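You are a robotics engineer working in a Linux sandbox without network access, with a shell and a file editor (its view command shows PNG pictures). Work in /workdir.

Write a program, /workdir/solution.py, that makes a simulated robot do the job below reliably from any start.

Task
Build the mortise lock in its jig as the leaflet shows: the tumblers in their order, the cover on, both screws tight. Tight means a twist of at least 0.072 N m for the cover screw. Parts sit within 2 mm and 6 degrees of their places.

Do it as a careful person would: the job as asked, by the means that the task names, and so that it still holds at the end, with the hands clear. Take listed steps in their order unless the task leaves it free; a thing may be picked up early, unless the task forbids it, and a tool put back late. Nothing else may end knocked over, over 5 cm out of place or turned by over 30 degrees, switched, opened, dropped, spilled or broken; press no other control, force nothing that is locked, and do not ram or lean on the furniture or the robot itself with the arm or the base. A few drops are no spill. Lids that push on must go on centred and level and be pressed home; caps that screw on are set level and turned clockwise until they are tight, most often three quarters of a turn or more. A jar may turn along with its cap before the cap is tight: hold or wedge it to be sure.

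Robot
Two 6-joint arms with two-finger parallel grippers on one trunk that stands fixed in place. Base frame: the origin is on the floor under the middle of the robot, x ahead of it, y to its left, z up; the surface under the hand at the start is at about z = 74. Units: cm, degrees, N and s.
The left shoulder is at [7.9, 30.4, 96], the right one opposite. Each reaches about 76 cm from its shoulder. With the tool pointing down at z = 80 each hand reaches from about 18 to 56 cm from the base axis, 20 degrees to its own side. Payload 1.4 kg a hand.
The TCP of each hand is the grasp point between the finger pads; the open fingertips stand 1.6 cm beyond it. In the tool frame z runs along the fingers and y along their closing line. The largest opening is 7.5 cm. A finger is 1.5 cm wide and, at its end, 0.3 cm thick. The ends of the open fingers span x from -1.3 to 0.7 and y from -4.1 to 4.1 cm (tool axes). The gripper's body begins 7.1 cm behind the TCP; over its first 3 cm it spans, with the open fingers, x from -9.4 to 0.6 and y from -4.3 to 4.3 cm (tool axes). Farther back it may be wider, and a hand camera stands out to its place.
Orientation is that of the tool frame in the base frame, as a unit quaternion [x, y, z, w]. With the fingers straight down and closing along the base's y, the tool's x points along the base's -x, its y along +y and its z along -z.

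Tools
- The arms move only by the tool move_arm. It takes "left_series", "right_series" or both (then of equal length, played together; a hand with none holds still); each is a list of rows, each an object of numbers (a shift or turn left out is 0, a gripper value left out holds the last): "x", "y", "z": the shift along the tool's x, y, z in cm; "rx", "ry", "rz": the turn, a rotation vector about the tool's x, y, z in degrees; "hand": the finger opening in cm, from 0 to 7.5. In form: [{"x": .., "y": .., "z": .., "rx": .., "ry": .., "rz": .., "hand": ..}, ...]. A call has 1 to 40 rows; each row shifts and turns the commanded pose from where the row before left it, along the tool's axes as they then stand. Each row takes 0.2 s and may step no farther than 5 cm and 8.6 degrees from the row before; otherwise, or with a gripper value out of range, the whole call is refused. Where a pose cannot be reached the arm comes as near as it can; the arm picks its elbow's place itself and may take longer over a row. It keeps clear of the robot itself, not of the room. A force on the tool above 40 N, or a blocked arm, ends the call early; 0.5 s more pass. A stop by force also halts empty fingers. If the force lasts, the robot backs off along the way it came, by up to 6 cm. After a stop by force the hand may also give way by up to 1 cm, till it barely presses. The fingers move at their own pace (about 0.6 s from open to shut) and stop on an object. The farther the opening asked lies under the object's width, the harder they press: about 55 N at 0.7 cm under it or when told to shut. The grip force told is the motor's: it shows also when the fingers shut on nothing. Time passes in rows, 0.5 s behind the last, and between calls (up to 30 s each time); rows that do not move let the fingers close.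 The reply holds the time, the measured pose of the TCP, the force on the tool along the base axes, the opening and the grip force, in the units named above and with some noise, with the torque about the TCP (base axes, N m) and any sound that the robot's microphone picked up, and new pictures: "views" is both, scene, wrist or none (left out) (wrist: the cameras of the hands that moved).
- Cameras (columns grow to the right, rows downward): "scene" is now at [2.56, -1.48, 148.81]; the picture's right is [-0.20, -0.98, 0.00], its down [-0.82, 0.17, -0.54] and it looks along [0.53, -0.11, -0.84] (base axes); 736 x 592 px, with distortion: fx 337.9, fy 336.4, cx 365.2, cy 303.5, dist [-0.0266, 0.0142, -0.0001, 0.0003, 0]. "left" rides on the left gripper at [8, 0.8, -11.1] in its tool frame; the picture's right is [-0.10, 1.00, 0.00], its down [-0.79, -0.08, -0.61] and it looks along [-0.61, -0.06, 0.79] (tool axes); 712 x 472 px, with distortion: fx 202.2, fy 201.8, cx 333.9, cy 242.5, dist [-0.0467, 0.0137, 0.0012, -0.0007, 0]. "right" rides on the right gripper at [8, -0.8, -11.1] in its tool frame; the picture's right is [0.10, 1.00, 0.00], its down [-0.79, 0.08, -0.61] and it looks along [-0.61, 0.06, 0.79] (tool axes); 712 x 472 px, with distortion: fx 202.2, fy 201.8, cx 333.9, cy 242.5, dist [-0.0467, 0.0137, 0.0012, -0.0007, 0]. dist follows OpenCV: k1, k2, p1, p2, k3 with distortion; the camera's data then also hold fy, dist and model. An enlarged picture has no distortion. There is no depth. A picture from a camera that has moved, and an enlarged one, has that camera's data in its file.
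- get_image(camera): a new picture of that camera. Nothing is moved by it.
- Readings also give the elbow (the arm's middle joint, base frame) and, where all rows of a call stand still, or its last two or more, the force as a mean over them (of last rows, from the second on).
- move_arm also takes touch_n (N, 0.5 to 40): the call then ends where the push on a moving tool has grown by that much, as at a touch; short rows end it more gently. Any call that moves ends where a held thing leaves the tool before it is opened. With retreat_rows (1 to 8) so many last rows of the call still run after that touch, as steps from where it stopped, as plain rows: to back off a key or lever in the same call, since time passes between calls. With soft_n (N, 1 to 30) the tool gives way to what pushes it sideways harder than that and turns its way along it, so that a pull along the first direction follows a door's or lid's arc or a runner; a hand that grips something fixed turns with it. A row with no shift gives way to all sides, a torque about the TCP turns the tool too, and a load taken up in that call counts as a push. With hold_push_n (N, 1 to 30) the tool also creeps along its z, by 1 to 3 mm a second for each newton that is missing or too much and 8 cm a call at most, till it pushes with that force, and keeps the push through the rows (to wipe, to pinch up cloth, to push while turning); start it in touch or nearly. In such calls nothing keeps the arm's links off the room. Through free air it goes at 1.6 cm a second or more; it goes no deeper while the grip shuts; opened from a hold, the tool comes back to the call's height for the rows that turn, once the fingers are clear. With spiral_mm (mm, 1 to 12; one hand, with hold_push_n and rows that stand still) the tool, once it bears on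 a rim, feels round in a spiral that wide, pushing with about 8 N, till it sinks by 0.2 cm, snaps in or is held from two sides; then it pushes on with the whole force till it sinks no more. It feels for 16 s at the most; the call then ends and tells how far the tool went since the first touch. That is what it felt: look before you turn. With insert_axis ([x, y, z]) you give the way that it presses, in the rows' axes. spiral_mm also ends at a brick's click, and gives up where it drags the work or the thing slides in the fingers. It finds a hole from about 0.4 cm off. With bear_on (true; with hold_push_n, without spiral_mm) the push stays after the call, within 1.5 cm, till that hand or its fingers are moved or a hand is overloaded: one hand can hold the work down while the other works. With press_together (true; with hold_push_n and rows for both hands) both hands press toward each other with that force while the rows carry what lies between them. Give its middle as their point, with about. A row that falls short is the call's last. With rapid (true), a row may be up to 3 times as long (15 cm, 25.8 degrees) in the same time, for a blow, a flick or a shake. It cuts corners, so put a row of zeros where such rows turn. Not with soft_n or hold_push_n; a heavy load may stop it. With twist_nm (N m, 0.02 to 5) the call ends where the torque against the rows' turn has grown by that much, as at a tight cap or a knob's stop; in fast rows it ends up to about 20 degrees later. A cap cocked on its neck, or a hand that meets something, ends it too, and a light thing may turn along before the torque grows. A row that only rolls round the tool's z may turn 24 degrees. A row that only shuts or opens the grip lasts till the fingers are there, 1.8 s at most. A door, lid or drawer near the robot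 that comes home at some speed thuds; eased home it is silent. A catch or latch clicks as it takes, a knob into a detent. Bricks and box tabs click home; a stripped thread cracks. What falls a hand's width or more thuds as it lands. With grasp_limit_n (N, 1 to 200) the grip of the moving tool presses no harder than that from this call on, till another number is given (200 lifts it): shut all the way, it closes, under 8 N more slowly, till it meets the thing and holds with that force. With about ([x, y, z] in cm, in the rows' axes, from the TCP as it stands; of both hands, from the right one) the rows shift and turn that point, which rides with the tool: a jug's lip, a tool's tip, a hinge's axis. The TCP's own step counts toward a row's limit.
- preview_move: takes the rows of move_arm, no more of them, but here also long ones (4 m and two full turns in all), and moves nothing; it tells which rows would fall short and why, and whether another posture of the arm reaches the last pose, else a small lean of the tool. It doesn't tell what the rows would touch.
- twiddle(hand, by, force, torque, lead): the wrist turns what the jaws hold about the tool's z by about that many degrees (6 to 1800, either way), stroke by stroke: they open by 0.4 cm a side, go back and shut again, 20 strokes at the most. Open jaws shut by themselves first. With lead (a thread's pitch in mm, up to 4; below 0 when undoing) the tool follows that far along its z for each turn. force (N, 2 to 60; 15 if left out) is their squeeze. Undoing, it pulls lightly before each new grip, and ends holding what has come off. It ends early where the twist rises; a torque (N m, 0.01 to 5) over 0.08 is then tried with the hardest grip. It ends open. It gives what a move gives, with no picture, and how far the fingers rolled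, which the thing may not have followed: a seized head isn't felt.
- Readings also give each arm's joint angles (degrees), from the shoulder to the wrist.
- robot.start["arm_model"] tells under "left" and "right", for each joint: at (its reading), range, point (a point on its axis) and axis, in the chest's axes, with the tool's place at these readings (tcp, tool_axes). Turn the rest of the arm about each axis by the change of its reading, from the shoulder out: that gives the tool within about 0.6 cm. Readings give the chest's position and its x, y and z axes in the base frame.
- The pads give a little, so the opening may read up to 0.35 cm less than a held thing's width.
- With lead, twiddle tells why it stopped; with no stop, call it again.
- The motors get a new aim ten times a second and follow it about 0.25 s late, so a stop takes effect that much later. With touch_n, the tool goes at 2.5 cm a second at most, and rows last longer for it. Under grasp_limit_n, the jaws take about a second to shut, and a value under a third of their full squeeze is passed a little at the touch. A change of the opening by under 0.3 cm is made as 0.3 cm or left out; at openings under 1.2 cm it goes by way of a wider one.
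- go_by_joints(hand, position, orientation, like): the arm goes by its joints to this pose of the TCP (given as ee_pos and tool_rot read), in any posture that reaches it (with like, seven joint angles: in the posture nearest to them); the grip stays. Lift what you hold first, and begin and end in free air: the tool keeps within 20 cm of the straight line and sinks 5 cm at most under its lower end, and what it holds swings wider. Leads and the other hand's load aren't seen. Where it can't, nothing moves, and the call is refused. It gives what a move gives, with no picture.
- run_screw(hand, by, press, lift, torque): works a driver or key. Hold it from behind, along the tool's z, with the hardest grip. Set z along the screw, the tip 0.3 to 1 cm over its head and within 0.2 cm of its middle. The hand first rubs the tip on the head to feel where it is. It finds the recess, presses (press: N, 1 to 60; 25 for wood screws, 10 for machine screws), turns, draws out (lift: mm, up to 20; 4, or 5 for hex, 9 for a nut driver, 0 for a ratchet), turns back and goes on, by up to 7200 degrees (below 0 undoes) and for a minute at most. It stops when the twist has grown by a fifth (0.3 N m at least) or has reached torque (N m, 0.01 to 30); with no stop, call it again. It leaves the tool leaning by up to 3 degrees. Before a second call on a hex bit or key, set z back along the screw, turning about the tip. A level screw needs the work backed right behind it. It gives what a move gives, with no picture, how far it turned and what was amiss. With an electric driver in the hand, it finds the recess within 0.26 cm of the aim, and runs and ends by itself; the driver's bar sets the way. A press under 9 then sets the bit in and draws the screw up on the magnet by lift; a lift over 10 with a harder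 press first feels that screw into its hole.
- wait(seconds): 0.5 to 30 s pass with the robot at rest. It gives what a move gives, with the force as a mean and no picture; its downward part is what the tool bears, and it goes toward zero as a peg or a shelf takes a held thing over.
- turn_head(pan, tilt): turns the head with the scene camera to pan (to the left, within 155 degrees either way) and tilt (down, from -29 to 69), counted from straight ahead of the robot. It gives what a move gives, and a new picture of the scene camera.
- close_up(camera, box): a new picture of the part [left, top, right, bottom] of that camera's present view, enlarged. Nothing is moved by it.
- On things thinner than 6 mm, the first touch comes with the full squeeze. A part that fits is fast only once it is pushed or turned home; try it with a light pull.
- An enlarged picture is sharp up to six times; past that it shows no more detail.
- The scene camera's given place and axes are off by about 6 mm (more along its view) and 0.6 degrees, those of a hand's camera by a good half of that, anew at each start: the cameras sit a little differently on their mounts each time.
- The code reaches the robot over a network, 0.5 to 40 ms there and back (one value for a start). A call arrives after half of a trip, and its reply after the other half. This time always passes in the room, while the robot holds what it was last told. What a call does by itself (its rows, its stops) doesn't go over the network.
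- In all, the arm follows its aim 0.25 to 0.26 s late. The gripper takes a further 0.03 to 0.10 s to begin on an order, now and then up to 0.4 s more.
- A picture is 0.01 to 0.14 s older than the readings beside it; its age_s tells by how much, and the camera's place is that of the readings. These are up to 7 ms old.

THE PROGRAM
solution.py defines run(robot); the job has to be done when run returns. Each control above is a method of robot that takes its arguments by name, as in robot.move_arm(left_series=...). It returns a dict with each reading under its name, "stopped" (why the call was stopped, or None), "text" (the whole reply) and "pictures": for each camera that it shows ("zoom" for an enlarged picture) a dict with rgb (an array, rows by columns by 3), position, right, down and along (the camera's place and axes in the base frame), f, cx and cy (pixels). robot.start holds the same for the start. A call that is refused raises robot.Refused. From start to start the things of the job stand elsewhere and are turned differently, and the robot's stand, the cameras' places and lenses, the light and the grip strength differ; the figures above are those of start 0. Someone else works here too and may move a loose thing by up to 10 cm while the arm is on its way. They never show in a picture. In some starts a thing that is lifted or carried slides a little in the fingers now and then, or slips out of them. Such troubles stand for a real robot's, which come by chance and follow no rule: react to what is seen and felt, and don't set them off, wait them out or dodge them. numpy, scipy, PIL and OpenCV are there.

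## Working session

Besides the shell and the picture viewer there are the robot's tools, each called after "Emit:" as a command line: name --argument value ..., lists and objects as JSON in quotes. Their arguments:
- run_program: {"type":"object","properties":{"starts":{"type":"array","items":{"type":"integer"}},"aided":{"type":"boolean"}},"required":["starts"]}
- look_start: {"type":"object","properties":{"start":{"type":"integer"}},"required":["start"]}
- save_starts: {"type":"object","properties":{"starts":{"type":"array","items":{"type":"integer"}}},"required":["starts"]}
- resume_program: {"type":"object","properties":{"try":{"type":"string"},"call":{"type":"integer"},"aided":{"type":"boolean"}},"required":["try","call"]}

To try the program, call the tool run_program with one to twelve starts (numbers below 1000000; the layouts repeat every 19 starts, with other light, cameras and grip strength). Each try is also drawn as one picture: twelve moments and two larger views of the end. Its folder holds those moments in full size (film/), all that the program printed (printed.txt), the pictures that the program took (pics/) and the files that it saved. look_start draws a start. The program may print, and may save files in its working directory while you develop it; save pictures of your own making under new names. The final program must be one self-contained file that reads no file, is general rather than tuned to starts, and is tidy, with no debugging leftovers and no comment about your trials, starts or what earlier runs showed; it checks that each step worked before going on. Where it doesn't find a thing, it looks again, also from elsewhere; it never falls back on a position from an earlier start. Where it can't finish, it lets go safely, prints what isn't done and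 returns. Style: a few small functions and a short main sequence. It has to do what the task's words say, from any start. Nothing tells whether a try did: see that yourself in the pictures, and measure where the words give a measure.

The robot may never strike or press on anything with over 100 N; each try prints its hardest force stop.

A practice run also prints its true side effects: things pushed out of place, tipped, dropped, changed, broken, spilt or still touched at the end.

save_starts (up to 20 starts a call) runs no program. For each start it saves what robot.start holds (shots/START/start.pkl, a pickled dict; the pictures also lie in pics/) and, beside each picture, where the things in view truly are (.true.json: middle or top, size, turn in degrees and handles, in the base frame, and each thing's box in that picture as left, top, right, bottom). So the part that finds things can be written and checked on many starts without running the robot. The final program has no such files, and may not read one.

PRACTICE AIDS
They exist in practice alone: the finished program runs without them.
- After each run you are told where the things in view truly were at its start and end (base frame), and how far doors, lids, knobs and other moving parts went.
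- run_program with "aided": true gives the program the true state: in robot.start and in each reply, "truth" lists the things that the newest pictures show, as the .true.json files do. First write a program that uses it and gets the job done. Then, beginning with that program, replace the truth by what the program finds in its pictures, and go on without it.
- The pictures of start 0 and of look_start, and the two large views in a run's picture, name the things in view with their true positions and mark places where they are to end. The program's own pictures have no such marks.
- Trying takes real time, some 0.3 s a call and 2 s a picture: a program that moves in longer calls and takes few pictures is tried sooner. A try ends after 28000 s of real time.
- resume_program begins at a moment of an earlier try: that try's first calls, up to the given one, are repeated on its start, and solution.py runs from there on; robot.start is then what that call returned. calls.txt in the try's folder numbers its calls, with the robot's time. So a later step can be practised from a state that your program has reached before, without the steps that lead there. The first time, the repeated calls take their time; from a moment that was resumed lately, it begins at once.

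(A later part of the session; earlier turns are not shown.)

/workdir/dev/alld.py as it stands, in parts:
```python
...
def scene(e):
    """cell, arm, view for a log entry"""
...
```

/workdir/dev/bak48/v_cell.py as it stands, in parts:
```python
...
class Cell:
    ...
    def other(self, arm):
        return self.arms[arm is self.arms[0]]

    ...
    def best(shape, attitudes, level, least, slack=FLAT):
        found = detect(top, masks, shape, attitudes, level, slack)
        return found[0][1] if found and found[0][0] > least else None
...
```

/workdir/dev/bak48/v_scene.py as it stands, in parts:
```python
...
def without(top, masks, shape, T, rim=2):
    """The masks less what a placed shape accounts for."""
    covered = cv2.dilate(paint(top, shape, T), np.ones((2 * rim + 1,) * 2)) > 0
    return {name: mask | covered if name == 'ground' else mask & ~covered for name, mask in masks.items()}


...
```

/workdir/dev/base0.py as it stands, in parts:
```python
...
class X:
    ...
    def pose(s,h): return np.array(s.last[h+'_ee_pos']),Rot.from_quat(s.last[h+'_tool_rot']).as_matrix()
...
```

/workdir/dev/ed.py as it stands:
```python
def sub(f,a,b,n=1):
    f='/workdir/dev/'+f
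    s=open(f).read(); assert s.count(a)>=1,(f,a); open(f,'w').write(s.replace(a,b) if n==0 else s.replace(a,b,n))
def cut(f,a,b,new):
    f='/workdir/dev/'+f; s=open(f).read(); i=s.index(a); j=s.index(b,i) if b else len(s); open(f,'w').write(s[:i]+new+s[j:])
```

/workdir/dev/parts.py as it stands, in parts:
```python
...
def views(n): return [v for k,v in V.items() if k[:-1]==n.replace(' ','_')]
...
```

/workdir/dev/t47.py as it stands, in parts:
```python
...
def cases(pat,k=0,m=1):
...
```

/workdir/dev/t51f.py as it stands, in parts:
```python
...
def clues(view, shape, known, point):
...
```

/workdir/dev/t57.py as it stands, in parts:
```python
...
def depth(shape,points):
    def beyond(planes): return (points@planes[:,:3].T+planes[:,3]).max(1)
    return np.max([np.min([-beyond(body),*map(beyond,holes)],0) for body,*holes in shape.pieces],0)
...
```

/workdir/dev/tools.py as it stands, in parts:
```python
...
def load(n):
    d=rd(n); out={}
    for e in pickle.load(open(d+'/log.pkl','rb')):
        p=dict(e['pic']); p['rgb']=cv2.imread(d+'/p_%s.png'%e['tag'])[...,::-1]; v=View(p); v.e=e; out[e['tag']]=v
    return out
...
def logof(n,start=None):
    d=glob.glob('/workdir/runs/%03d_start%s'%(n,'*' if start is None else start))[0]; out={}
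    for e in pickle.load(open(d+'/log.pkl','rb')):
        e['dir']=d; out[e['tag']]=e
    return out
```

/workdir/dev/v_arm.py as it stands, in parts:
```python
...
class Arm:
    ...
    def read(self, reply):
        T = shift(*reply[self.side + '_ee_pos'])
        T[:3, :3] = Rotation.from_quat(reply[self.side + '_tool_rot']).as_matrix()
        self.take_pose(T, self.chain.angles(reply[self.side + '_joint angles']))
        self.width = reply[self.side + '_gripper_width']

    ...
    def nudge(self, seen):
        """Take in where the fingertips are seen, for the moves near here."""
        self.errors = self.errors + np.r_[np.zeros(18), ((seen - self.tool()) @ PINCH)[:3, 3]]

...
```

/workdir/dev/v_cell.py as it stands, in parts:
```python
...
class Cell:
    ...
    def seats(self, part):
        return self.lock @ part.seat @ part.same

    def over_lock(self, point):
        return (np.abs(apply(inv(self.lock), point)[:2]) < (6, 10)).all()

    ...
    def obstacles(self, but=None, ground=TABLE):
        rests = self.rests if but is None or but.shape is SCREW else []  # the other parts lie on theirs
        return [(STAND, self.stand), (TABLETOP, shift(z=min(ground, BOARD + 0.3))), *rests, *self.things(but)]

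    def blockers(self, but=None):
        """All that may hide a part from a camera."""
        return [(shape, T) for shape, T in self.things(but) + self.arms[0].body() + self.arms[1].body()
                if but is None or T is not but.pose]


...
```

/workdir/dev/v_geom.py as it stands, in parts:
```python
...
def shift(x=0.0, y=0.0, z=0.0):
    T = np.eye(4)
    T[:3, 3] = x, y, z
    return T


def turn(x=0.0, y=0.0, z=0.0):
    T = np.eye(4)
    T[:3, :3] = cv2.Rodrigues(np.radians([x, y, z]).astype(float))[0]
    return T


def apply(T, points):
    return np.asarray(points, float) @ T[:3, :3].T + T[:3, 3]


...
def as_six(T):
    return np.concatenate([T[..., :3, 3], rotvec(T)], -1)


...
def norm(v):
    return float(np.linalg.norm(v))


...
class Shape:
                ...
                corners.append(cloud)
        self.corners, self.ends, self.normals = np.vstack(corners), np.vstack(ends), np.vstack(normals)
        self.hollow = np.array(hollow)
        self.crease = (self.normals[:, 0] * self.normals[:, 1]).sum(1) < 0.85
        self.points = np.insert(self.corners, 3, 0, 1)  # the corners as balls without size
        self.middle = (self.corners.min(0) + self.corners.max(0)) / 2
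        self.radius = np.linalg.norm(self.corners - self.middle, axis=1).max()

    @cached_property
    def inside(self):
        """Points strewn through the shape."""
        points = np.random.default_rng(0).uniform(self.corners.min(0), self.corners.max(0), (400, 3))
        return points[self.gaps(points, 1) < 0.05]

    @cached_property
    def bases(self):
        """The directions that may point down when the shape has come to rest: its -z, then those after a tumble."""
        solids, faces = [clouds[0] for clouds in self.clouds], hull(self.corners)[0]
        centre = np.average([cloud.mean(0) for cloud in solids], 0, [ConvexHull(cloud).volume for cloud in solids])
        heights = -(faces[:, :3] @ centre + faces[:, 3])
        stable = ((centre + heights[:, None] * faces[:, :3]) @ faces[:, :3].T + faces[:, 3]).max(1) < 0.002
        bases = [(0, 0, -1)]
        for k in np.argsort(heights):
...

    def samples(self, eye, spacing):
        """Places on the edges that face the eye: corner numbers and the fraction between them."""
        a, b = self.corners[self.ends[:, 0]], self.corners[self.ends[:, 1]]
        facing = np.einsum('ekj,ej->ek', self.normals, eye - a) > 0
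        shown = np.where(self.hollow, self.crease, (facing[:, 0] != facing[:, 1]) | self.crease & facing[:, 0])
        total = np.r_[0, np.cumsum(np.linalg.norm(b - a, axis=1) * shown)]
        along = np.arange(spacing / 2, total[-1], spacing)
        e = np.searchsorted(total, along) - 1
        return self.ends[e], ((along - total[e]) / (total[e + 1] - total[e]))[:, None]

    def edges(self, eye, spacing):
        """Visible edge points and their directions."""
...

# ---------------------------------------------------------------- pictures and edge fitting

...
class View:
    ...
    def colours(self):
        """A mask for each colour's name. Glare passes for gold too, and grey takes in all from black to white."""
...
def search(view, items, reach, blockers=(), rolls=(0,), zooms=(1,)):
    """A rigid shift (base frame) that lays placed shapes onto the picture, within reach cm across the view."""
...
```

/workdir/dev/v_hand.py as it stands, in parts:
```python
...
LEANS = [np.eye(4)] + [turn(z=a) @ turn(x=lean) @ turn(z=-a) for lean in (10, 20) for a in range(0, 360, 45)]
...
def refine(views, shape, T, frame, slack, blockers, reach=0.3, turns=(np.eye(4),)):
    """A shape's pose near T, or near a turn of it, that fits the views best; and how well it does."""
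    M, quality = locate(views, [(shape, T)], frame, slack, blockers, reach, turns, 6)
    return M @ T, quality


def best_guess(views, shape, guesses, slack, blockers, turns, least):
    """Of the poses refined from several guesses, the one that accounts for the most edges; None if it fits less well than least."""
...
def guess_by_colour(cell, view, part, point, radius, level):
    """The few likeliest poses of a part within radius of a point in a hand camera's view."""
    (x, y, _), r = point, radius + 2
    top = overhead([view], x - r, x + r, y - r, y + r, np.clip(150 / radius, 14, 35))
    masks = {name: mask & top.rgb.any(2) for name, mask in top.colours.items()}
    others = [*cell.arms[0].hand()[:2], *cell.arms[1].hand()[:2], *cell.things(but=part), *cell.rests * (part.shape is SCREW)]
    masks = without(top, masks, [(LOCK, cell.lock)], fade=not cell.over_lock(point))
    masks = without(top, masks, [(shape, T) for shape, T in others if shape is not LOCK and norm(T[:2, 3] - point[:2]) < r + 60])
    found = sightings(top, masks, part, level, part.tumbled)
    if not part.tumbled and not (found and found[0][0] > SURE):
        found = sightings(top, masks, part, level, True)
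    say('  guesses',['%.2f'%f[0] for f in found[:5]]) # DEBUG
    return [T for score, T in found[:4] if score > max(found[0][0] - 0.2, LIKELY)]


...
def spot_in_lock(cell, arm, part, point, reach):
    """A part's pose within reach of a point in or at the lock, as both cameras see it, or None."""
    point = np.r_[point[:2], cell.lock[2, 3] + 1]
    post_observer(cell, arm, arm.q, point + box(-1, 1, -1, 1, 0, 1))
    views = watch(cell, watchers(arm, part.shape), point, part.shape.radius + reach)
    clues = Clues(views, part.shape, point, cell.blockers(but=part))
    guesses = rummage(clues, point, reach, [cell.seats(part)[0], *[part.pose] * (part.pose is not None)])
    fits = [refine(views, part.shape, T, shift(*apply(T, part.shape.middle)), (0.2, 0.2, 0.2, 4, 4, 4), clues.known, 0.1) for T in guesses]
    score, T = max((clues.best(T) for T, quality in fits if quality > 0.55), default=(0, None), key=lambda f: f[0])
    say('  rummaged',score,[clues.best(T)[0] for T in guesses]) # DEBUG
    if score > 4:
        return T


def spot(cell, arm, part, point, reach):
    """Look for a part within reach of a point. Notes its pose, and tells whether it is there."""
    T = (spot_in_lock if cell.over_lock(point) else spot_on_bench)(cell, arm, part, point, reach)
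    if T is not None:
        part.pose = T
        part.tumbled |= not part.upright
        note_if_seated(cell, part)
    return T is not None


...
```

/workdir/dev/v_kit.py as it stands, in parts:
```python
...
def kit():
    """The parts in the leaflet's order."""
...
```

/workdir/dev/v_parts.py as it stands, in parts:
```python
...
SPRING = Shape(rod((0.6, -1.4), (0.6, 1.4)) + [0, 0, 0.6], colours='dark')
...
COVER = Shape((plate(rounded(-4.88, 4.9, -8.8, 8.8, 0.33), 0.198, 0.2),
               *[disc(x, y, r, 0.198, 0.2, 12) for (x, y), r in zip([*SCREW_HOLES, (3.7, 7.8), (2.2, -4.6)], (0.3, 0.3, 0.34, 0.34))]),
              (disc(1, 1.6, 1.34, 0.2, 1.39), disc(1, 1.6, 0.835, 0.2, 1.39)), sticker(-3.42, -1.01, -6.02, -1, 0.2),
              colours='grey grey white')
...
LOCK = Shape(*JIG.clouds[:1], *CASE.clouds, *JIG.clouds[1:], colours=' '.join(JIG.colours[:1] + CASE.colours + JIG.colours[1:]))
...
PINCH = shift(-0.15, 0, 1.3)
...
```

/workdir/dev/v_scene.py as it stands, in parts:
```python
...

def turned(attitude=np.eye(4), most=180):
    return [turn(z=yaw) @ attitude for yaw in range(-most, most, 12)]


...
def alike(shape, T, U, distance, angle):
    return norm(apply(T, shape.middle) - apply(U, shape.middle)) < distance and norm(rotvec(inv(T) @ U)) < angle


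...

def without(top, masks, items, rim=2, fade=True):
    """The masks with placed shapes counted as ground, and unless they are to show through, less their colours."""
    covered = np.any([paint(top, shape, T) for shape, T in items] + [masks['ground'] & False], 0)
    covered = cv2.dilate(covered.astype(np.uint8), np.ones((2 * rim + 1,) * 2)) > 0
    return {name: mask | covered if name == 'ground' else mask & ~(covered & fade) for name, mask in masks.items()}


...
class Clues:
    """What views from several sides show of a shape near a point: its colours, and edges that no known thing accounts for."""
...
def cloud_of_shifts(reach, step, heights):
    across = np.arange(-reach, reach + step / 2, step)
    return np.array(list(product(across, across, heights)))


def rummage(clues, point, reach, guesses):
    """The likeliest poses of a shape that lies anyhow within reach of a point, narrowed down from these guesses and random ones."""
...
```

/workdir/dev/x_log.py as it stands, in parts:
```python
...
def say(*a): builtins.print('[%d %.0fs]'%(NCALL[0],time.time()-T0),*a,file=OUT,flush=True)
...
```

```bash
cd /workdir/dev; cat > /tmp/e1.py <<'E'
from ed import *
sub('v_geom.py','''    @cached_property
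    def bases(self):''','''    @cached_property
    def skin(self):
        """Points along the shape's edges."""
        return np.vstack([np.linspace(a, b, int(norm(b - a) / 0.3) + 2) for a, b in self.corners[self.ends]])

    @cached_property
    def bases(self):''')
sub('v_geom.py','''    def samples(self, eye, spacing):''','''    def depth(self, points):
        """How deep in the shape the deepest of some points (in its frame) lies; negative outside it and in its holes."""
        def beyond(planes):
            return (points @ planes[:, :3].T + planes[:, 3]).max(1)
        return max(np.min([-beyond(body), *map(beyond, holes)], 0).max() for body, *holes in self.pieces)

    def samples(self, eye, spacing):''')
sub('v_geom.py','''# ---------------------------------------------------------------- pictures and edge fitting''','''def rests_on(items, shape, T):
    """Whether a placed shape about touches one of the others, and reaches into none."""
    return -0.45 < max(max(other.depth(apply(inv(U) @ T, np.vstack([shape.skin, shape.inside]))),
                           shape.depth(apply(inv(T) @ U, other.skin))) for other, U in items) < 0.25


# ---------------------------------------------------------------- pictures and edge fitting''')
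cut('v_hand.py','''    guesses = rummage(clues, point, reach''','''def spot(cell, arm, part, point, reach):''','''    guesses = rummage(clues, point, reach, [cell.seats(part)[0], *[part.pose] * (part.pose is not None)])
    fits = [refine(views, part.shape, T, shift(*apply(T, part.shape.middle)), (0.2, 0.2, 0.2, 4, 4, 4), clues.known, 0.1) for T in guesses]
    poses = [T for guess, (fitted, quality) in zip(guesses, fits) if quality > 0.62
             for T in [fitted, guess][:1 + (part.shape is SPRING)] if rests_on(cell.obstacles(part), part.shape, T)]
    scores = [clues.best(T)[0] - sum(alike(part.shape, T, U, 1, 30) for U in part.decoys) for T in poses]
    say('  rummaged',np.array(scores),np.array([clues.best(T)[0] for T in guesses]),np.array([q for _,q in fits])) # DEBUG
    if max(scores, default=0) > 4.5:
        return poses[np.argmax(scores)]


''')
sub('v_cell.py','< (6, 10)).all()','< (7.5, 14.5)).all()')
E
PYTHONPATH=$PYTHONPATH:. python3 /tmp/e1.py
cat > /tmp/t.py <<'E'
import json,glob,numpy as np
for s in range(19):
    f=glob.glob('/workdir/shots/%d/pics/*scene*.true.json'%s)[0]; d=json.load(open(f))
    if s==0: print(str(d)[:900])
    break
E
python3 /tmp/t.py; ls /workdir/runs | tail -30; ./lg 068_start127 "^left_\|^right_\|^right j\|^chest\|^head\| lock [01]\|guesses\|post_obs\|BLOCKED\|settle\|grip 0" | sed -n '/===== cover/,/===== left/p'
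```

```text
{'time_s': 0.0, 'things': [{'name': 'latch bolt', 'centre': [51.6, 31.4, 74.8], 'size': [2.4, 8.1, 1.5], 'yaw': -113.0, 'tilt': 0, 'foot_top_z': [74.0, 75.5], 'box': [185, 316, 208, 348]}, {'name': 'bolt spring', 'centre': [43.0, 10.1, 75.1], 'size': [1.2, 2.8, 1.2], 'yaw': -90.0, 'tilt': 9, 'foot_top_z': [74.4, 75.8], 'box': [281, 339, 287, 352]}, {'name': 'spindle follower', 'centre': [32.8, 8.9, 75.6], 'size': [4.7, 2.3, 2.2], 'yaw': 60.0, 'tilt': 0, 'foot_top_z': [74.5, 76.6], 'box': [281, 376, 302, 388]}, {'name': 'return rocker', 'centre': [50.9, 7.3, 74.7], 'size': [3.7, 1.5, 1.5], 'yaw': 31.0, 'tilt': 0, 'foot_top_z': [74.0, 75.5], 'box': [287, 311, 298, 324]}, {'name': 'throw cam', 'centre': [38.7, 6.2, 75.2], 'size': [2.6, 1.6, 1.5], 'yaw': -104.0, 'tilt': 0, 'foot_top_z': [74.5, 76.0], 'box': [295, 355, 307, 363]}, {'name': 'clutch motor', 'centre': [33.7, -2.1, 74.7], 'size':
056_start126
056_start127
056_start128
056_start129
057_start118
058_start118
059_start118
060_start118
061_start118
062_start127
063_start127
064_start127
065_start127
066_start127
067_start10
067_start13
067_start15
067_start9
068_start133
068_start134
068_start136
068_start139
068_start140
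068_start141
068_start142
068_start144
068_start146
068_start149
068_start150
068_start151cat: '/workdir/runs/068_start127*/log.txt': No such file or directory
```

```bash
cd /workdir/dev; cat > /tmp/t.py <<'E'
import json,glob,numpy as np
for s in range(19):
    f=glob.glob('/workdir/shots/%d/pics/*scene*.true.json'%s)[0]; d=json.load(open(f))['things']
    if s==0: print([t['name'] for t in d])
    c=[t for t in d if 'case' in t['name']][0]['centre']
    r=sorted((max(abs(t['centre'][0]-c[0])-7.5,abs(t['centre'][1]-c[1])-14.5),t['name']) for t in d if 'case' not in t['name'] and 'jig' not in t['name'])
    print(s,[(round(a,1),b) for a,b in r[:2]])
E
python3 /tmp/t.py;  ./lg 068_start134 "^left_\|^right_\|^right j\|^chest\|^head\| lock [01]\|guesses\|post_obs\|BLOCKED\|settle\|grip 0" | sed -n '/===== cover/,/===== left/p'
```

```text
['latch bolt', 'bolt spring', 'spindle follower', 'return rocker', 'throw cam', 'clutch motor', 'deadbolt', 'brass tumbler', 'black tumbler', 'steel tumbler', 'bolt switch', 'mortise cover', 'cover screw', 'cover screw', 'bolt parts board', 'electric cross screwdriver']
583 ===== cover
583 choose_move cover right w 2.68 pick h40 t0 place h-60 t-0 e75
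585 refine 0585r q .88 [-.01 -. -. .04 -. .03]
585 seated False [ 1.04 -47.82 -2.93 -.17 .59 100.24]
585 noted False [ 1.18 -47.83 -2.92 -.2 .6 100.24]
585 spot cover True [42.26 -53.62 74.51] yaw 100 down [.01 -.01 -1. ]
585 choose_move cover right w 2.68 pick h40 t-0 place h-60 t-0 e75
589 at grasp [-.28 .12 -.04]
592 refine 0592r q .86 [-.08 -.03 .04 -.34 -.22 -.68]
598 refine 0598l q .85 [-.02 .06 -.21 2.28 1.19 1.77]
602 refine 0602l q .82 [-.07 .01 .03 .44 -.53 -.23]
608 refine 0608l q .89 [.04 . .05 .06 .62 .18]
608 seated True [.08 .04 .09 .09 .46 .35]
608 seated True c [.08 .04 .09 .09 .46 .35]
610 grip 3.32 3.32 .1
612 refine 0612l q .88 [.09 .04 .06 .09 .15 .41]
612 seated True [.09 .04 .06 .09 .15 .41]
612 noted True [.09 .04 .06 .09 .15 .41]
612 ===== left screwTraceback (most recent call last):
  File "/tmp/t.py", line 5, in <module>
    c=[t for t in d if 'case' in t['name']][0]['centre']
      ~~~~~~~~~~~~~~~~~~~~~~~~~~~~~~~~~~~~~^^^
IndexError: list index out of range
```

```bash
cd /workdir/dev; cat > /tmp/t.py <<'E'
from alld import *
import glob
seen={}
K=kit()
for d in sorted(glob.glob('/workdir/runs/0[3-6]*_start*'))[::-1]:
    s=int(d.split('start')[1])%19
    if s in seen or not os.path.exists(d+'/log.pkl'): continue
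    L=[e for e in pickle.load(open(d+'/log.pkl','rb')) if e['tag'] in('uncover','switch')]
    if not L: continue
    st=L[0]['state']; seen[s]=1
    r=sorted((max(np.abs(apply(inv(st['lock'])@T,p.shape.middle))[:2]-(7.5,14.5)),p.name) for p,(T,_) in zip(K,st['parts']) if T is not None)
    print(s,d[-12:],[(round(float(a),1),b) for a,b in r[:2]])
E
PYTHONPATH=$PYTHONPATH:. python3 /tmp/t.py
cat > t58.py <<'E'
from alld import *
import alld
alld.say=print
np.set_printoptions(precision=2,suppress=True,linewidth=200)
L=logof(68,'134'); c,a,v=scene(L['0612l']); v.pose=L['0612l']['anchored']; a.nudge(v.pose@inv(a.eye))
alld.post_observer=lambda *a:None; alld.watch=lambda *a:[v]
p=c.cover; p.pose=None; seat=c.seats(p)[0]
for off in (0,0,0),(1.5,1,0):
  t0=time.time(); T=spot_in_lock(c,c.arms[1],p,c.lock[:3,3]+off,5); print(time.time()-t0, None if T is None else as_six(inv(seat)@T))
  p.seat=shift(3,2,0)@turn(z=25)@p.seat
E
python3 t58.py
```

```text
18 068_start151 [(1.9, 'cam'), (5.4, 'switch')]
17 068_start150 [(4.9, 'follower'), (6.6, 'steel tumbler')]
16 068_start149 [(4.2, 'follower'), (4.9, 'switch')]
13 068_start146 [(6.3, 'right screw'), (7.3, 'steel tumbler')]
11 068_start144 [(5.9, 'rocker'), (6.0, 'deadbolt')]
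9 068_start142 [(7.0, 'follower'), (7.7, 'cover')]
8 068_start141 [(7.3, 'motor'), (7.8, 'steel tumbler')]
7 068_start140 [(5.9, 'cover'), (6.4, 'steel tumbler')]
6 068_start139 [(6.1, 'follower'), (8.9, 'cover')]
3 068_start136 [(0.4, 'rocker'), (5.0, 'deadbolt')]
1 068_start134 [(4.1, 'right screw'), (6.5, 'steel tumbler')]
0 068_start133 [(4.3, 'motor'), (4.8, 'steel tumbler')]
15 056_start129 [(1.9, 'rocker'), (3.9, 'motor')]
14 056_start128 [(1.2, 'latch'), (5.2, 'steel tumbler')]
12 056_start126 [(4.1, 'deadbolt'), (6.1, 'cover')]
5 056_start119 [(2.4, 'left screw'), (5.1, 'latch')]
4 056_start118 [(2.4, 'motor'), (5.8, 'left screw')]
2 056_start116 [(-0.7, 'right screw'), (3.8, 'follower')]
10 056_start105 [(8.1, 'cover'), (10.0, 'motor')]
  rummaged [10.27 10.44] [10.01  9.45  5.71] [0.74 0.7  0.49]
10.168110609054565 [-1.77  0.28  1.05 -1.97  1.73 -3.31]
  rummaged [10.19] [9.07 6.99 5.44] [0.73 0.55 0.46]
9.36427927017212 [-1.67  0.45  0.98  0.77  1.75  1.68]
```

```bash
cd /workdir/dev; sed -n '/^def spot_in_lock/,/^def spot(/p' bak67/v_hand.py
```

```text
def spot_in_lock(cell, arm, part, point, reach):
    """A part's pose within reach of a point in the lock, as both cameras see it, or None."""
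    radius, level = part.shape.radius + reach, cell.lock[2, 3] + (1.8 if cell.cover.done else 0.5)
    post_observer(cell, arm, arm.q, point + box(-1, 1, -1, 1, 0, 1))
    views, blockers, slack = watch(cell, watchers(arm, part.shape), point, radius), cell.blockers(but=part), (1, 1, 1, 8, 8, 10)
    fallen = lying(part.shape, standing_on(part.bases[0]), *point[:2], level)
    guesses = [cell.seats(part)[0], refine(views, part.looks, fallen, shift(*point), slack, blockers, reach, turned()[::2])[0],
               *[part.pose] * (part.pose is not None), *guess_by_colour(cell, views[0], part, point, radius, level)]
    T = best_guess(views, part.shape, guesses, slack, blockers, LEANS, 0.5)
    if T is not None and cell.over_lock(apply(T, part.shape.middle)) and -0.4 < apply(T, part.shape.middle)[2] - level < 2.8:
        return T


def spot(cell, arm, part, point, reach):
```

```bash
cd /workdir/dev; cat > /tmp/e1.py <<'E'
from ed import *
sub('v_hand.py','''    clues = Clues(views, part.shape, point, cell.blockers(but=part))
    guesses = rummage(clues, point, reach, [cell.seats(part)[0], *[part.pose] * (part.pose is not None)])
''','''    guesses = [cell.seats(part)[0], *[part.pose] * (part.pose is not None)]
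    if part.shape is COVER:
        guesses += guess_by_colour(cell, views[0], part, point, COVER.radius + reach, point[2] + 0.8)
        return best_guess(views, COVER, guesses, (1, 1, 0.5, 8, 8, 10), cell.blockers(but=part), LEANS, 0.6)
    clues = Clues(views, part.shape, point, cell.blockers(but=part))
    guesses = rummage(clues, point, reach, guesses)
''')
sub('v_cell.py','< (7.5, 14.5)).all()','< (6.6, 13.6)).all()')
E
PYTHONPATH=$PYTHONPATH:. python3 /tmp/e1.py; python3 t58.py; cat t47.py
```

```text
  guesses ['1.37', '1.05', '0.91', '0.82', '0.77']
3.0992038249969482 [0.09 0.04 0.05 0.08 0.14 0.4 ]
  guesses ['1.05', '0.86', '0.84', '0.81', '0.76']
3.177971601486206 None
from alld import *
import alld,re,copy
alld.say=lambda *a: None
np.set_printoptions(precision=2,suppress=True,linewidth=200)
def filled(view, point, r):
    kernel = cv2.getStructuringElement(cv2.MORPH_ELLIPSE, (2 * int(r * view.scale(point)) + 1,) * 2)
    return View(dict(rgb=cv2.morphologyEx(view.rgb, cv2.MORPH_OPEN, kernel), f=view.f, cx=view.centre[0], cy=view.centre[1]), view.pose)
SIL=copy.copy(SPRING); SIL.crease=SPRING.crease&False
def cases(pat,k=0,m=1):
  for d in sorted(sum([glob.glob('/workdir/runs/%s_start*'%p) for p in pat],[]))[k::m]:
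    n,s=os.path.basename(d).split('_start'); L=logof(int(n),s)
    txt=open(d+'/log.txt').read().partition('===== spring')[2].partition('===== foll')[0].partition('at grasp')[2]
    out=[]
    for tags in list(dict.fromkeys(re.findall(r'refine (\S+) q',txt))):
        views=[]
        for t in tags.split(','):
            c,a,v=scene(L[t]); v.pose=L[t].get('anchored',v.pose); views.append(v)
            if len(views)==1: arm0=a; tool=v.pose@inv(a.eye)
        out.append((tags,c,c.arms[arm0.side=='right'],tool,views))
    yield n,s,out
if __name__=='__main__':
  for n,s,out in cases(['056','068'],int(sys.argv[1]),2):
    line=''
    for name,sh,r in ('old',SPRING,0),('fil',SPRING,.17),('sil',SIL,.17):
        held=out[0][2].load[0][1] if out and out[0][2].load else None; line+=' |'
        for k,(tags,c,arm,tool,views) in enumerate(out[:3]):
            if not arm.load: break
            bl=[(x,T) for x,T in c.blockers() if x is not SPRING]
            vs=[filled(v,(tool@held)[:3,3],r) for v in views] if r else views
            T,q=refine(vs,sh,tool@held,tool@PINCH,(0.15, 0.05, 0.15, 2, 5, 3),bl,.4,[turn(*tool[:3,1]*a) for a in ((0,-10,10) if k==0 else (0,))])
            held=inv(tool)@T; mid=apply(inv(PINCH)@held,SPRING.middle)
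            line+=' %.2f(%3.0f %3.0f %3.0f)'%(q,100*mid[0],100*mid[2],np.degrees(np.arcsin(T[2,0])))
    print(n,s,line.replace('0.','.'),flush=True)
```

```bash
cd /workdir/dev; cat > /tmp/e1.py <<'E'
from ed import *
sub('v_hand.py','''    guesses = [cell.seats(part)[0], *[part.pose] * (part.pose is not None)]
    if part.shape is COVER:
        guesses += guess_by_colour(cell, views[0], part, point, COVER.radius + reach, point[2] + 0.8)
        return best_guess(views, COVER, guesses, (1, 1, 0.5, 8, 8, 10), cell.blockers(but=part), LEANS, 0.6)
    clues = Clues(views, part.shape, point, cell.blockers(but=part))
    guesses = rummage(clues, point, reach, guesses)
    fits = [refine(views, part.shape, T, shift(*apply(T, part.shape.middle)), (0.2, 0.2, 0.2, 4, 4, 4), clues.known, 0.1) for T in guesses]
''','''    guesses, known = [cell.seats(part)[0], *[part.pose] * (part.pose is not None)], cell.blockers(but=part)
    if part.shape is COVER:
        guesses.append(refine(views, COVER, guesses[0], guesses[0], (1, 1, 0.5, 8, 8, 10), known, reach, turned(most=48, step=6))[0])
        return best_guess(views, COVER, guesses, (1, 1, 0.5, 8, 8, 10), known, LEANS, 0.6)
    clues = Clues(views, part.shape, point, known)
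    guesses = rummage(clues, point, reach, guesses)
    fits = [refine(views, part.shape, T, shift(*apply(T, part.shape.middle)), (0.2, 0.2, 0.2, 4, 4, 4), known, 0.1) for T in guesses]
''')
sub('v_scene.py','''def turned(attitude=np.eye(4), most=180):
    return [turn(z=yaw) @ attitude for yaw in range(-most, most, 12)]''','''def turned(attitude=np.eye(4), most=180, step=12):
    return [turn(z=yaw) @ attitude for yaw in range(-most, most, step)]''')
sub('v_hand.py','''    masks = without(top, masks, [(LOCK, cell.lock)], fade=not cell.over_lock(point))
    masks = without(top, masks, [(shape, T) for shape, T in others if shape is not LOCK and norm(T[:2, 3] - point[:2]) < r + 60])
''','''    masks = without(top, masks, [(shape, T) for shape, T in others if norm(T[:2, 3] - point[:2]) < r + 60])
''')
sub('v_scene.py','''def without(top, masks, items, rim=2, fade=True):
    """The masks with placed shapes counted as ground, and unless they are to show through, less their colours."""''','''def without(top, masks, items, rim=2):
    """The masks with placed shapes counted as ground."""''')
sub('v_scene.py','mask & ~(covered & fade)','mask & ~covered')
E
PYTHONPATH=$PYTHONPATH:. python3 /tmp/e1.py; python3 t58.py; python3 - <<'E'
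import re
t=open('/workdir/runs/068_start150/log.txt').read()
a=t.partition('===== spring')[2]
print('\n'.join(l[:190] for l in a.split('\n')[:110] if not re.search(r' lock |post_obs|settle|^left_|^right_|^chest|^head',l)))
E
```

```text
2.6912989616394043 [0.09 0.04 0.05 0.08 0.14 0.4 ]
2.706526279449463 [0.09 0.04 0.05 0.08 0.15 0.4 ]

[151 387s] choose_move spring left w 1.2 pick h1 t24 place h-0 t24 e81
[153 392s]   guesses ['1.26', '1.22', '1.12', '1.12', '1.10']
[153 392s] refine 0153l q 0.60 [-0.03 -0.02 -0.    0.02  0.15  1.41]
[153 392s] seated False  [-5.81 19.61 -0.54 -0.46  2.07 -5.38]
[153 392s]   noted False [  5.96 -19.56  -0.54   0.49  -2.06  -5.38]
[153 392s] spot spring True [47.85 31.65 75.14] yaw 174 down [-0.03 -0.01 -1.  ]
[153 392s] choose_move spring left w 1.2 pick h-6 t22 place h-0 t24 e81
[157 399s]   at grasp [-0.07 -0.05 -0.09]
[158 401s]   grip 0 1.08 28.1
[160 404s] refine 0160l q 0.83 [ 0.17 -0.14 -0.15  0.34  4.66 -2.39]
[164 414s] refine 0163l,0164r q 0.70 [ 0.1  -0.01 -0.12  0.31  2.32 -0.2 ]
[169 423s] refine 0168l,0169r q 0.72 [ 0.08 -0.   -0.03  0.14 -0.92 -0.06]
[173 433s] refine 0172l,0173r q 0.68 [ 0.04  0.01  0.54  0.06 -6.78  0.93]
[173 433s] seated False  [ 0.23 -0.11  1.54 -0.03 -7.27  0.7 ]
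[176 441s] refine 0175l,0176r q 0.70 [ 0.01  0.02  0.4   0.07 -7.02 -0.02]
[176 441s] seated False  [ 0.24 -0.14  1.49 -0.14 -7.86  0.13]
[179 451s] refine 0178l,0179r q 0.69 [-0.01 -0.01  0.05 -0.11 -7.53  1.06]
[179 451s] seated False  [ 0.25 -0.13  1.45 -0.59 -8.26  1.17]
[182 459s] refine 0181l,0182r q 0.69 [ 0.02 -0.01  0.03 -0.03 -4.19  0.4 ]
[182 459s] seated False  [ 0.1  -0.04  1.43 -0.3  -4.81  0.54]
[185 469s] refine 0184l,0185r q 0.67 [ 0.08 -0.    0.02  0.01 -4.49  0.53]
[185 469s] seated False  [ 0.1  -0.02  1.43 -0.16 -4.8   0.64]
[185 469s] reach:717 < move:722 < try_entry:1643 < lower_in:1651 < put_in:1693 < deliver:1919 < shift_part:1936 < fit_part:1951 < persist:1974 Setback('the left arm cannot reach there')
[186 471s]   grip 0 1.08 28.4
[186 471s] travel:1143 < put_in:1689 < deliver:1919 < shift_part:1929 < fit_part:1951 < persist:1974 Setback('the left arm cannot reach there')
[187 472s]   grip 0 1.08 28.8
[188 478s]   STOPPED move_arm stopped in row 9 (left hand): the held thing left the tool; the commanded pose is now the measured one
[188 478s]   BLOCKED clock: 342.0
left joints allow a turn about the tool's z of: [130.0, -110.0]
[188 478s] follow:693 < glide:712 < travel:1152 < put_down:1667 < set_aside:1682 < deliver:1917 < shift_part:1929 < fit_part:1951 < persist:1974 Blocked('the left arm was stopped: stopped in
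[189 479s]   grip 0 0.0 11.4
[208 527s] refine 0207l,0208r q 0.60 [-2.55  7.57  1.   -6.61  0.57  6.67]
[208 528s]   guesses ['1.47', '1.44', '1.41', '1.41', '1.36']
[208 529s] refine 0207l,0208r q 0.77 [-0.01  0.03 -0.55  0.02 -0.82  0.76]
[208 530s] refine 0207l,0208r q 0.74 [-0.48  1.17 -1.5   0.63  0.09  2.76]
[208 531s] refine 0207l,0208r q 0.44 [ 0.27 -0.82 -0.25  1.29  1.64  4.07]
[208 532s] refine 0207l,0208r q 0.43 [-0.77  0.04  1.01  6.57 16.57  1.34]
[208 533s] refine 0207l,0208r q 0.39 [ 0.38 -0.79  0.78 -7.34 -1.44 -0.37]
[208 534s] refine 0207l,0208r q 0.43 [ 0.32 -0.61  0.2   3.53  3.77  4.24]
[208 534s] seated False  [-6.23  2.97 -0.01 -6.05  0.59  9.79]
[208 534s]   noted False [-6.25  2.86  0.   -6.04  0.56  9.8 ]
[208 534s] spot spring True [47.43 15.01 75.67] yaw 9 down [ 0.02  0.1  -0.99]
[208 543s] choose_move spring None
[213 567s] refine 0212l,0213r q 0.68 [ -2.34   0.61   0.04  -1.     4.36 -90.34]
[213 567s]   guesses ['1.67', '1.65', '1.64', '1.62', '1.60']
[213 569s] refine 0212l,0213r q 0.81 [ 0.   -0.01  0.08  2.19 -0.88 -0.79]
[213 570s] refine 0212l,0213r q 0.68 [ 0.01  0.   -0.03 -0.15 -0.97  0.  ]
[213 570s] refine 0212l,0213r q 0.61 [-0.4   0.25 -0.66 -0.34  3.23 -8.93]
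[213 571s] refine 0212l,0213r q 0.58 [-0.11 -0.2  -0.71 16.19  4.9   1.76]
[213 572s] refine 0212l,0213r q 0.58 [-0.07 -0.31  0.22  4.27 -0.08 -1.89]
[213 573s] refine 0212l,0213r q 0.57 [ 0.05  0.05  0.01  2.31 -2.82  0.23]
[213 575s] refine 0212l,0213r q 0.55 [ 0.03  0.04 -0.02  3.3   0.1  -4.51]
[213 576s] seated False  [-8.55  3.57  0.5   3.35  0.38 89.98]
[213 576s]   noted False [ 8.6  -3.54  0.51 -3.52 -0.49 89.97]
[213 576s] spot spring True [45.11 15.62 76.18] yaw -90 down [ 0.03  0.04 -1.  ]
[213 576s] choose_move spring left w 1.2 pick h-90 t40 place h-0 t42 e106
[218 601s] refine 0217l,0218r q 0.71 [-0.13  0.08 -0.98  2.69 -5.84 88.35]
[218 603s]   guesses ['1.39', '1.38', '1.28', '1.25', '1.18']
[218 603s] refine 0217l,0218r q 0.00 [ 0.  0.  0.  0.  0. -0.]
[218 603s] refine 0217l,0218r q 0.78 [-0.02 -0.02 -0.14 -6.43  0.06  1.13]
[218 605s] refine 0217l,0218r q 0.62 [-0.06 -0.13  0.29 13.62  2.65  5.7 ]
[218 606s] refine 0217l,0218r q 0.38 [ 0.01  0.28 -0.02  6.59  2.38 -0.35]
[218 608s] refine 0217l,0218r q 0.43 [-0.02 -0.36 -0.21  6.76 -1.9   1.64]
[218 610s] refine 0217l,0218r q 0.49 [ 0.03  0.41  0.44 -1.02  0.35  2.62]
[218 612s] refine 0217l,0218r q 0.51 [ 0.03  0.42  0.44 -1.87  0.5   2.75]
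```

```bash
cd /workdir/dev; python3 - <<'E'
import re,glob
for d in sorted(glob.glob('/workdir/runs/0[5-6]*_start*')):
    try: t=open(d+'/log.txt').read().split('\n')
    except: continue
    part=None
    for i,l in enumerate(t):
        if '=====' in l: part=l.split('===== ')[1]
        m=re.search(r'refine (\S+) q (\S+) (.*)',l)
        if m and part!='driver' and i+1<len(t) and float(m[2])<.56 and 'guesses' not in ' '.join(t[i-8:i]) and 'refine' not in t[i-1]:
            m2=re.search(r'refine (\S+) q (\S+) (.*)',t[i+1])
            if m2 and m2[1]==m[1] and 'refine' not in t[i+2]: print(d[-12:],part,m[1],m[2],'->',m2[2],m2[3], t[i+2][12:60] if 'Setback' in t[i+2] else '')
E
```

```text
068_start133 brass tumbler 0465r 0.49 -> 0.67 [-0.13 -0.07 -0.69 -9.34 21.45 -0.23] 
068_start133 brass tumbler 0488r 0.48 -> 0.68 [-0.13 -0.09 -0.72 -8.64 21.83 -0.69] 
068_start133 brass tumbler 0507r 0.49 -> 0.68 [-0.14 -0.06 -0.64 -9.73 21.1   0.11] 
068_start133 brass tumbler 0529r 0.47 -> 0.63 [-0.16 -0.11 -0.76 -8.6  22.94 -1.66] 
068_start133 brass tumbler 0552r 0.49 -> 0.58 [-0.05 -0.05 -0.44 -7.8  16.87 -0.96] 
068_start133 brass tumbler 0554r,0555l 0.52 -> 0.74 [ 0.   -0.05 -0.19 -0.43 -6.93  1.62] 
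068_start134 left screw 0641r 0.54 -> 0.66 [  0.13  -0.51  -0.01 -30.84  -9.84   1.62] 
```

```bash
cd /workdir/dev; cat > t59.py <<'E'
from t47 import *
for n,s,out in cases(['056','068'],int(sys.argv[1]),2):
    line=''; held=out[0][2].load[0][1] if out and out[0][2].load else None
    for k,(tags,c,arm,tool,views) in enumerate(out[:8]):
        if not arm.load: break
        bl=[(x,T) for x,T in c.blockers() if x is not SPRING]
        T,q=refine(views,SPRING,tool@held,tool@PINCH,(0.15, 0.05, 0.15, 2, .5 if k==0 else 3, 3),bl,.4)
        cl=Clues(views,SPRING,apply(T,SPRING.middle),bl); A=np.arange(-60,61,5)
        sc=np.array([cl.best(tool@PINCH@turn(y=a)@inv(tool@PINCH)@T,cloud_of_shifts(.3,.1,np.arange(-.3,.31,.1)))[0] for a in A])
        held=inv(tool)@T
        line+=' q%.2f p%3.0f a%3d %4.1f+%.1f|'%(q,np.degrees(np.arcsin(T[2,0])),A[sc.argmax()],sc[12],sc.max()-sc[12])
    print(n,s,line.replace('0.','.'),flush=True)
E
export OMP_NUM_THREADS=1 OPENBLAS_NUM_THREADS=1; (python3 t59.py 0 > /tmp/o0 2>&1 &  python3 t59.py 1 > /tmp/o1 2>&1; wait); cat /tmp/o0 /tmp/o1
```

```text
056 105  q.46 p  1 a-55  2.4+.2|
056 118  q.85 p -3 a 10  6.5+.6| q.83 p  4 a  0  9.6+.0| q.78 p  4 a  0  6.4+.0| q.80 p -3 a 15  5.1+.4|
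056 126  q.73 p  0 a 15  4.6+3.5| q.82 p-10 a 15  8.1+1.8| q.74 p -9 a 10  5.0+1.5|
056 128  q.46 p  0 a-10  4.1+.3|
068 133  q.84 p  1 a 25  6.2+.5| q.79 p  1 a  0  6.5+.0| q.79 p -1 a  0  6.6+.0| q.74 p  2 a-10  3.2+.4|
068 136  q.85 p  2 a 25  5.6+2.4| q.79 p  2 a  0  7.4+.0| q.74 p -1 a 20  5.0+1.6| q.71 p  3 a 20  2.2+1.2| q.76 p -2 a 20  2.4+1.5| q.70 p -0 a 10  2.7+1.8| q.77 p  3 a 10  2.7+2.9| q.80 p  6 a  0  5.8+.0|
068 140  q.87 p  1 a 25  6.0+1.7| q.84 p -4 a  0  9.0+.0| q.79 p  1 a  0  7.3+.0| q.78 p  3 a 15  3.0+2.1| q.83 p -1 a 15  2.8+2.0| q.80 p -3 a 15  2.6+2.1| q.85 p -3 a-20  2.6+1.0| q.84 p -6 a-15  2.2+.8|
068 142  q.82 p -3 a 25  5.8+1.6| q.83 p  2 a  0  9.7+.0| q.78 p  0 a  0  5.9+.0| q.78 p -5 a 15  3.6+1.7|
068 146  q.78 p  3 a 45  6.4+.3|
068 150  q.78 p  2 a 40  6.2+2.0| q.72 p -3 a -5 1.2+1.0| q.72 p -8 a  0  7.6+.0| q.68 p-11 a 40  2.6+1.8| q.71 p -8 a 45  1.1+1.5| q.68 p -3 a 45  1.4+3.7| q.68 p  1 a 50  1.6+4.9| q.71 p 10 a 35  3.1+2.9|
056 116  q.49 p  1 a-30  2.8+.4|
056 119  q.66 p -0 a-35  2.3+.5|
056 127 
056 129  q.86 p -2 a 25  6.4+.5| q.83 p  6 a -5  9.7+.1| q.77 p  5 a  0  6.7+.0| q.82 p  2 a 20  4.0+.5|
068 134  q.82 p -3 a 45  6.0+.9| q.83 p  5 a  0  8.5+.0| q.76 p -1 a -5  6.5+.3| q.76 p -1 a  0  3.7+.0|
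068 139  q.82 p -1 a 45  6.7+1.3| q.82 p  2 a -5  7.5+1.4| q.76 p  0 a -5  6.8+.9| q.75 p -1 a  5  3.5+.7|
068 141  q.76 p  0 a 20  5.2+2.3| q.70 p  2 a 15  6.2+1.9| q.79 p -0 a  0  5.6+.0| q.78 p  1 a-15  3.1+1.4|
068 144  q.87 p  4 a 30  5.9+1.2| q.78 p -6 a -5  9.0+.0| q.78 p -6 a  0  7.9+.0| q.74 p -8 a -5  3.5+.9|
068 149  q.88 p  2 a 25  6.0+.6| q.80 p -3 a  0  8.0+.0| q.79 p -0 a 20  5.7+1.9| q.79 p  5 a 15  3.2+1.4|
068 151  q.65 p  1 a 15  3.5+2.8| q.76 p  3 a  0  8.5+.0| q.78 p  1 a  0  6.2+.0| q.73 p -3 a 10  3.1+.4|
```

```bash
cd /workdir/dev; cat > t60.py <<'E'
from t47 import *
for n,s,out in cases(['056','068'],int(sys.argv[1]),2):
    for tags,c,arm,tool,views in [o for o in out if not o[2].load and len(o[4])==2][:2]:
        p=c.parts[3]; seat=c.seats(p)[0]; bl=c.blockers(but=p)
        cl=Clues(views,SPRING,apply(seat,SPRING.middle),bl)
        T,q=refine(views,SPRING,seat,seat@shift(*SPRING.middle),(0.03, 0.2, 0.2, 0.5, 2, 3),bl)
        sc,U=cl.best(seat,cloud_of_shifts(.1,.05,np.arange(-.1,.21,.05)))
        G=rummage(cl,np.r_[seat[:2,3],c.lock[2,3]+1],2.5,[seat]); G=[g for g in G if rests_on(c.obstacles(p),SPRING,g)]
        print(n,s,tags,'q%.2f seat %.1f'%(q,sc),*['| %.1f %s ax %s'%(cl.best(g)[0],apply(inv(seat)@g,SPRING.middle)-SPRING.middle,(inv(seat)@g)[:3,0]) for g in G[:1]],flush=True)
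E
export OMP_NUM_THREADS=1 OPENBLAS_NUM_THREADS=1; (python3 t60.py 0 > /tmp/o0 2>&1 &  python3 t60.py 1 > /tmp/o1 2>&1; wait); cat /tmp/o0 /tmp/o1
```

```text
056 105 0938l,0939r q0.75 seat 5.6 | 4.7 [ 0.16  0.24 -0.32] ax [ 0.99 -0.08  0.1 ]
056 118 0218l,0219r q0.78 seat 6.6 | 7.0 [-0.17 -0.02  0.02] ax [ 0.99 -0.08  0.07]
056 126 0172l,0173r q0.57 seat 0.6 | 9.4 [-0.71 -0.47  1.  ] ax [-0.92  0.16  0.36]
056 126 0190r,0191l q0.74 seat 1.5 | 6.9 [-1.   -0.09  1.14] ax [0.03 0.89 0.45]
056 128 0215r,0216l q0.83 seat 5.6 | 7.4 [ 0.41 -0.1   0.1 ] ax [ 0.97  0.08 -0.23]
068 133 0167r,0168l q0.81 seat 6.9 | 8.0 [-0.17  0.04 -0.06] ax [1.   0.08 0.05]
068 136 0271l,0272r q0.76 seat 6.3 | 6.2 [0.06 0.06 0.34] ax [ 0.93 -0.04 -0.38]
068 140 0190l,0191r q0.74 seat 6.1 | 5.6 [0.45 0.13 0.02] ax [ 0.99  0.06 -0.09]
068 142 0212l,0213r q0.70 seat 4.9 | 6.0 [-0.17  0.2   0.02] ax [ 0.99 -0.11  0.08]
068 146 0196r,0197l q0.62 seat 6.1 | 3.8 [ 0.51 -0.04  0.18] ax [ 0.92  0.06 -0.39]
068 150 0207l,0208r q0.58 seat -1.5
068 150 0212l,0213r q0.80 seat 0.1
056 116 0245l,0246r q0.70 seat 6.4 | 5.6 [0.36 0.05 0.32] ax [ 0.96 -0.03 -0.28]
056 119 0208r,0209l q0.75 seat 5.9 | 7.2 [0.14 0.06 0.04] ax [ 1.   -0.02  0.03]
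056 127 0232r,0233l q0.75 seat 5.7 | 6.3 [0.15 0.12 0.02] ax [-1.   -0.    0.06]
056 129 0191l,0192r q0.78 seat 6.1 | 6.6 [-0.02 -0.04  0.18] ax [-0.98 -0.12  0.14]
068 134 0236l,0237r q0.78 seat 6.4 | 8.0 [-0.18  0.2  -0.04] ax [ 0.99 -0.09  0.06]
068 139 0283l,0284r q0.81 seat 6.8 | 7.7 [ 0.57 -0.11  0.18] ax [-1.    0.04 -0.01]
068 141 0173r,0174l q0.77 seat 6.9 | 7.4 [-0.18  0.12  0.02] ax [0.99 0.1  0.08]
068 144 0202l,0203r q0.78 seat 6.1 | 7.6 [ 0.5  -0.02  0.26] ax [ 0.93 -0.03 -0.37]
068 149 0210l,0211r q0.71 seat 6.5 | 7.1 [ 0.28 -0.01  0.19] ax [ 0.93 -0.04 -0.37]
068 151 0188l,0189r q0.67 seat 5.3 | 5.2 [-0.24  0.08  0.16] ax [ 1.   -0.01 -0.05]
```

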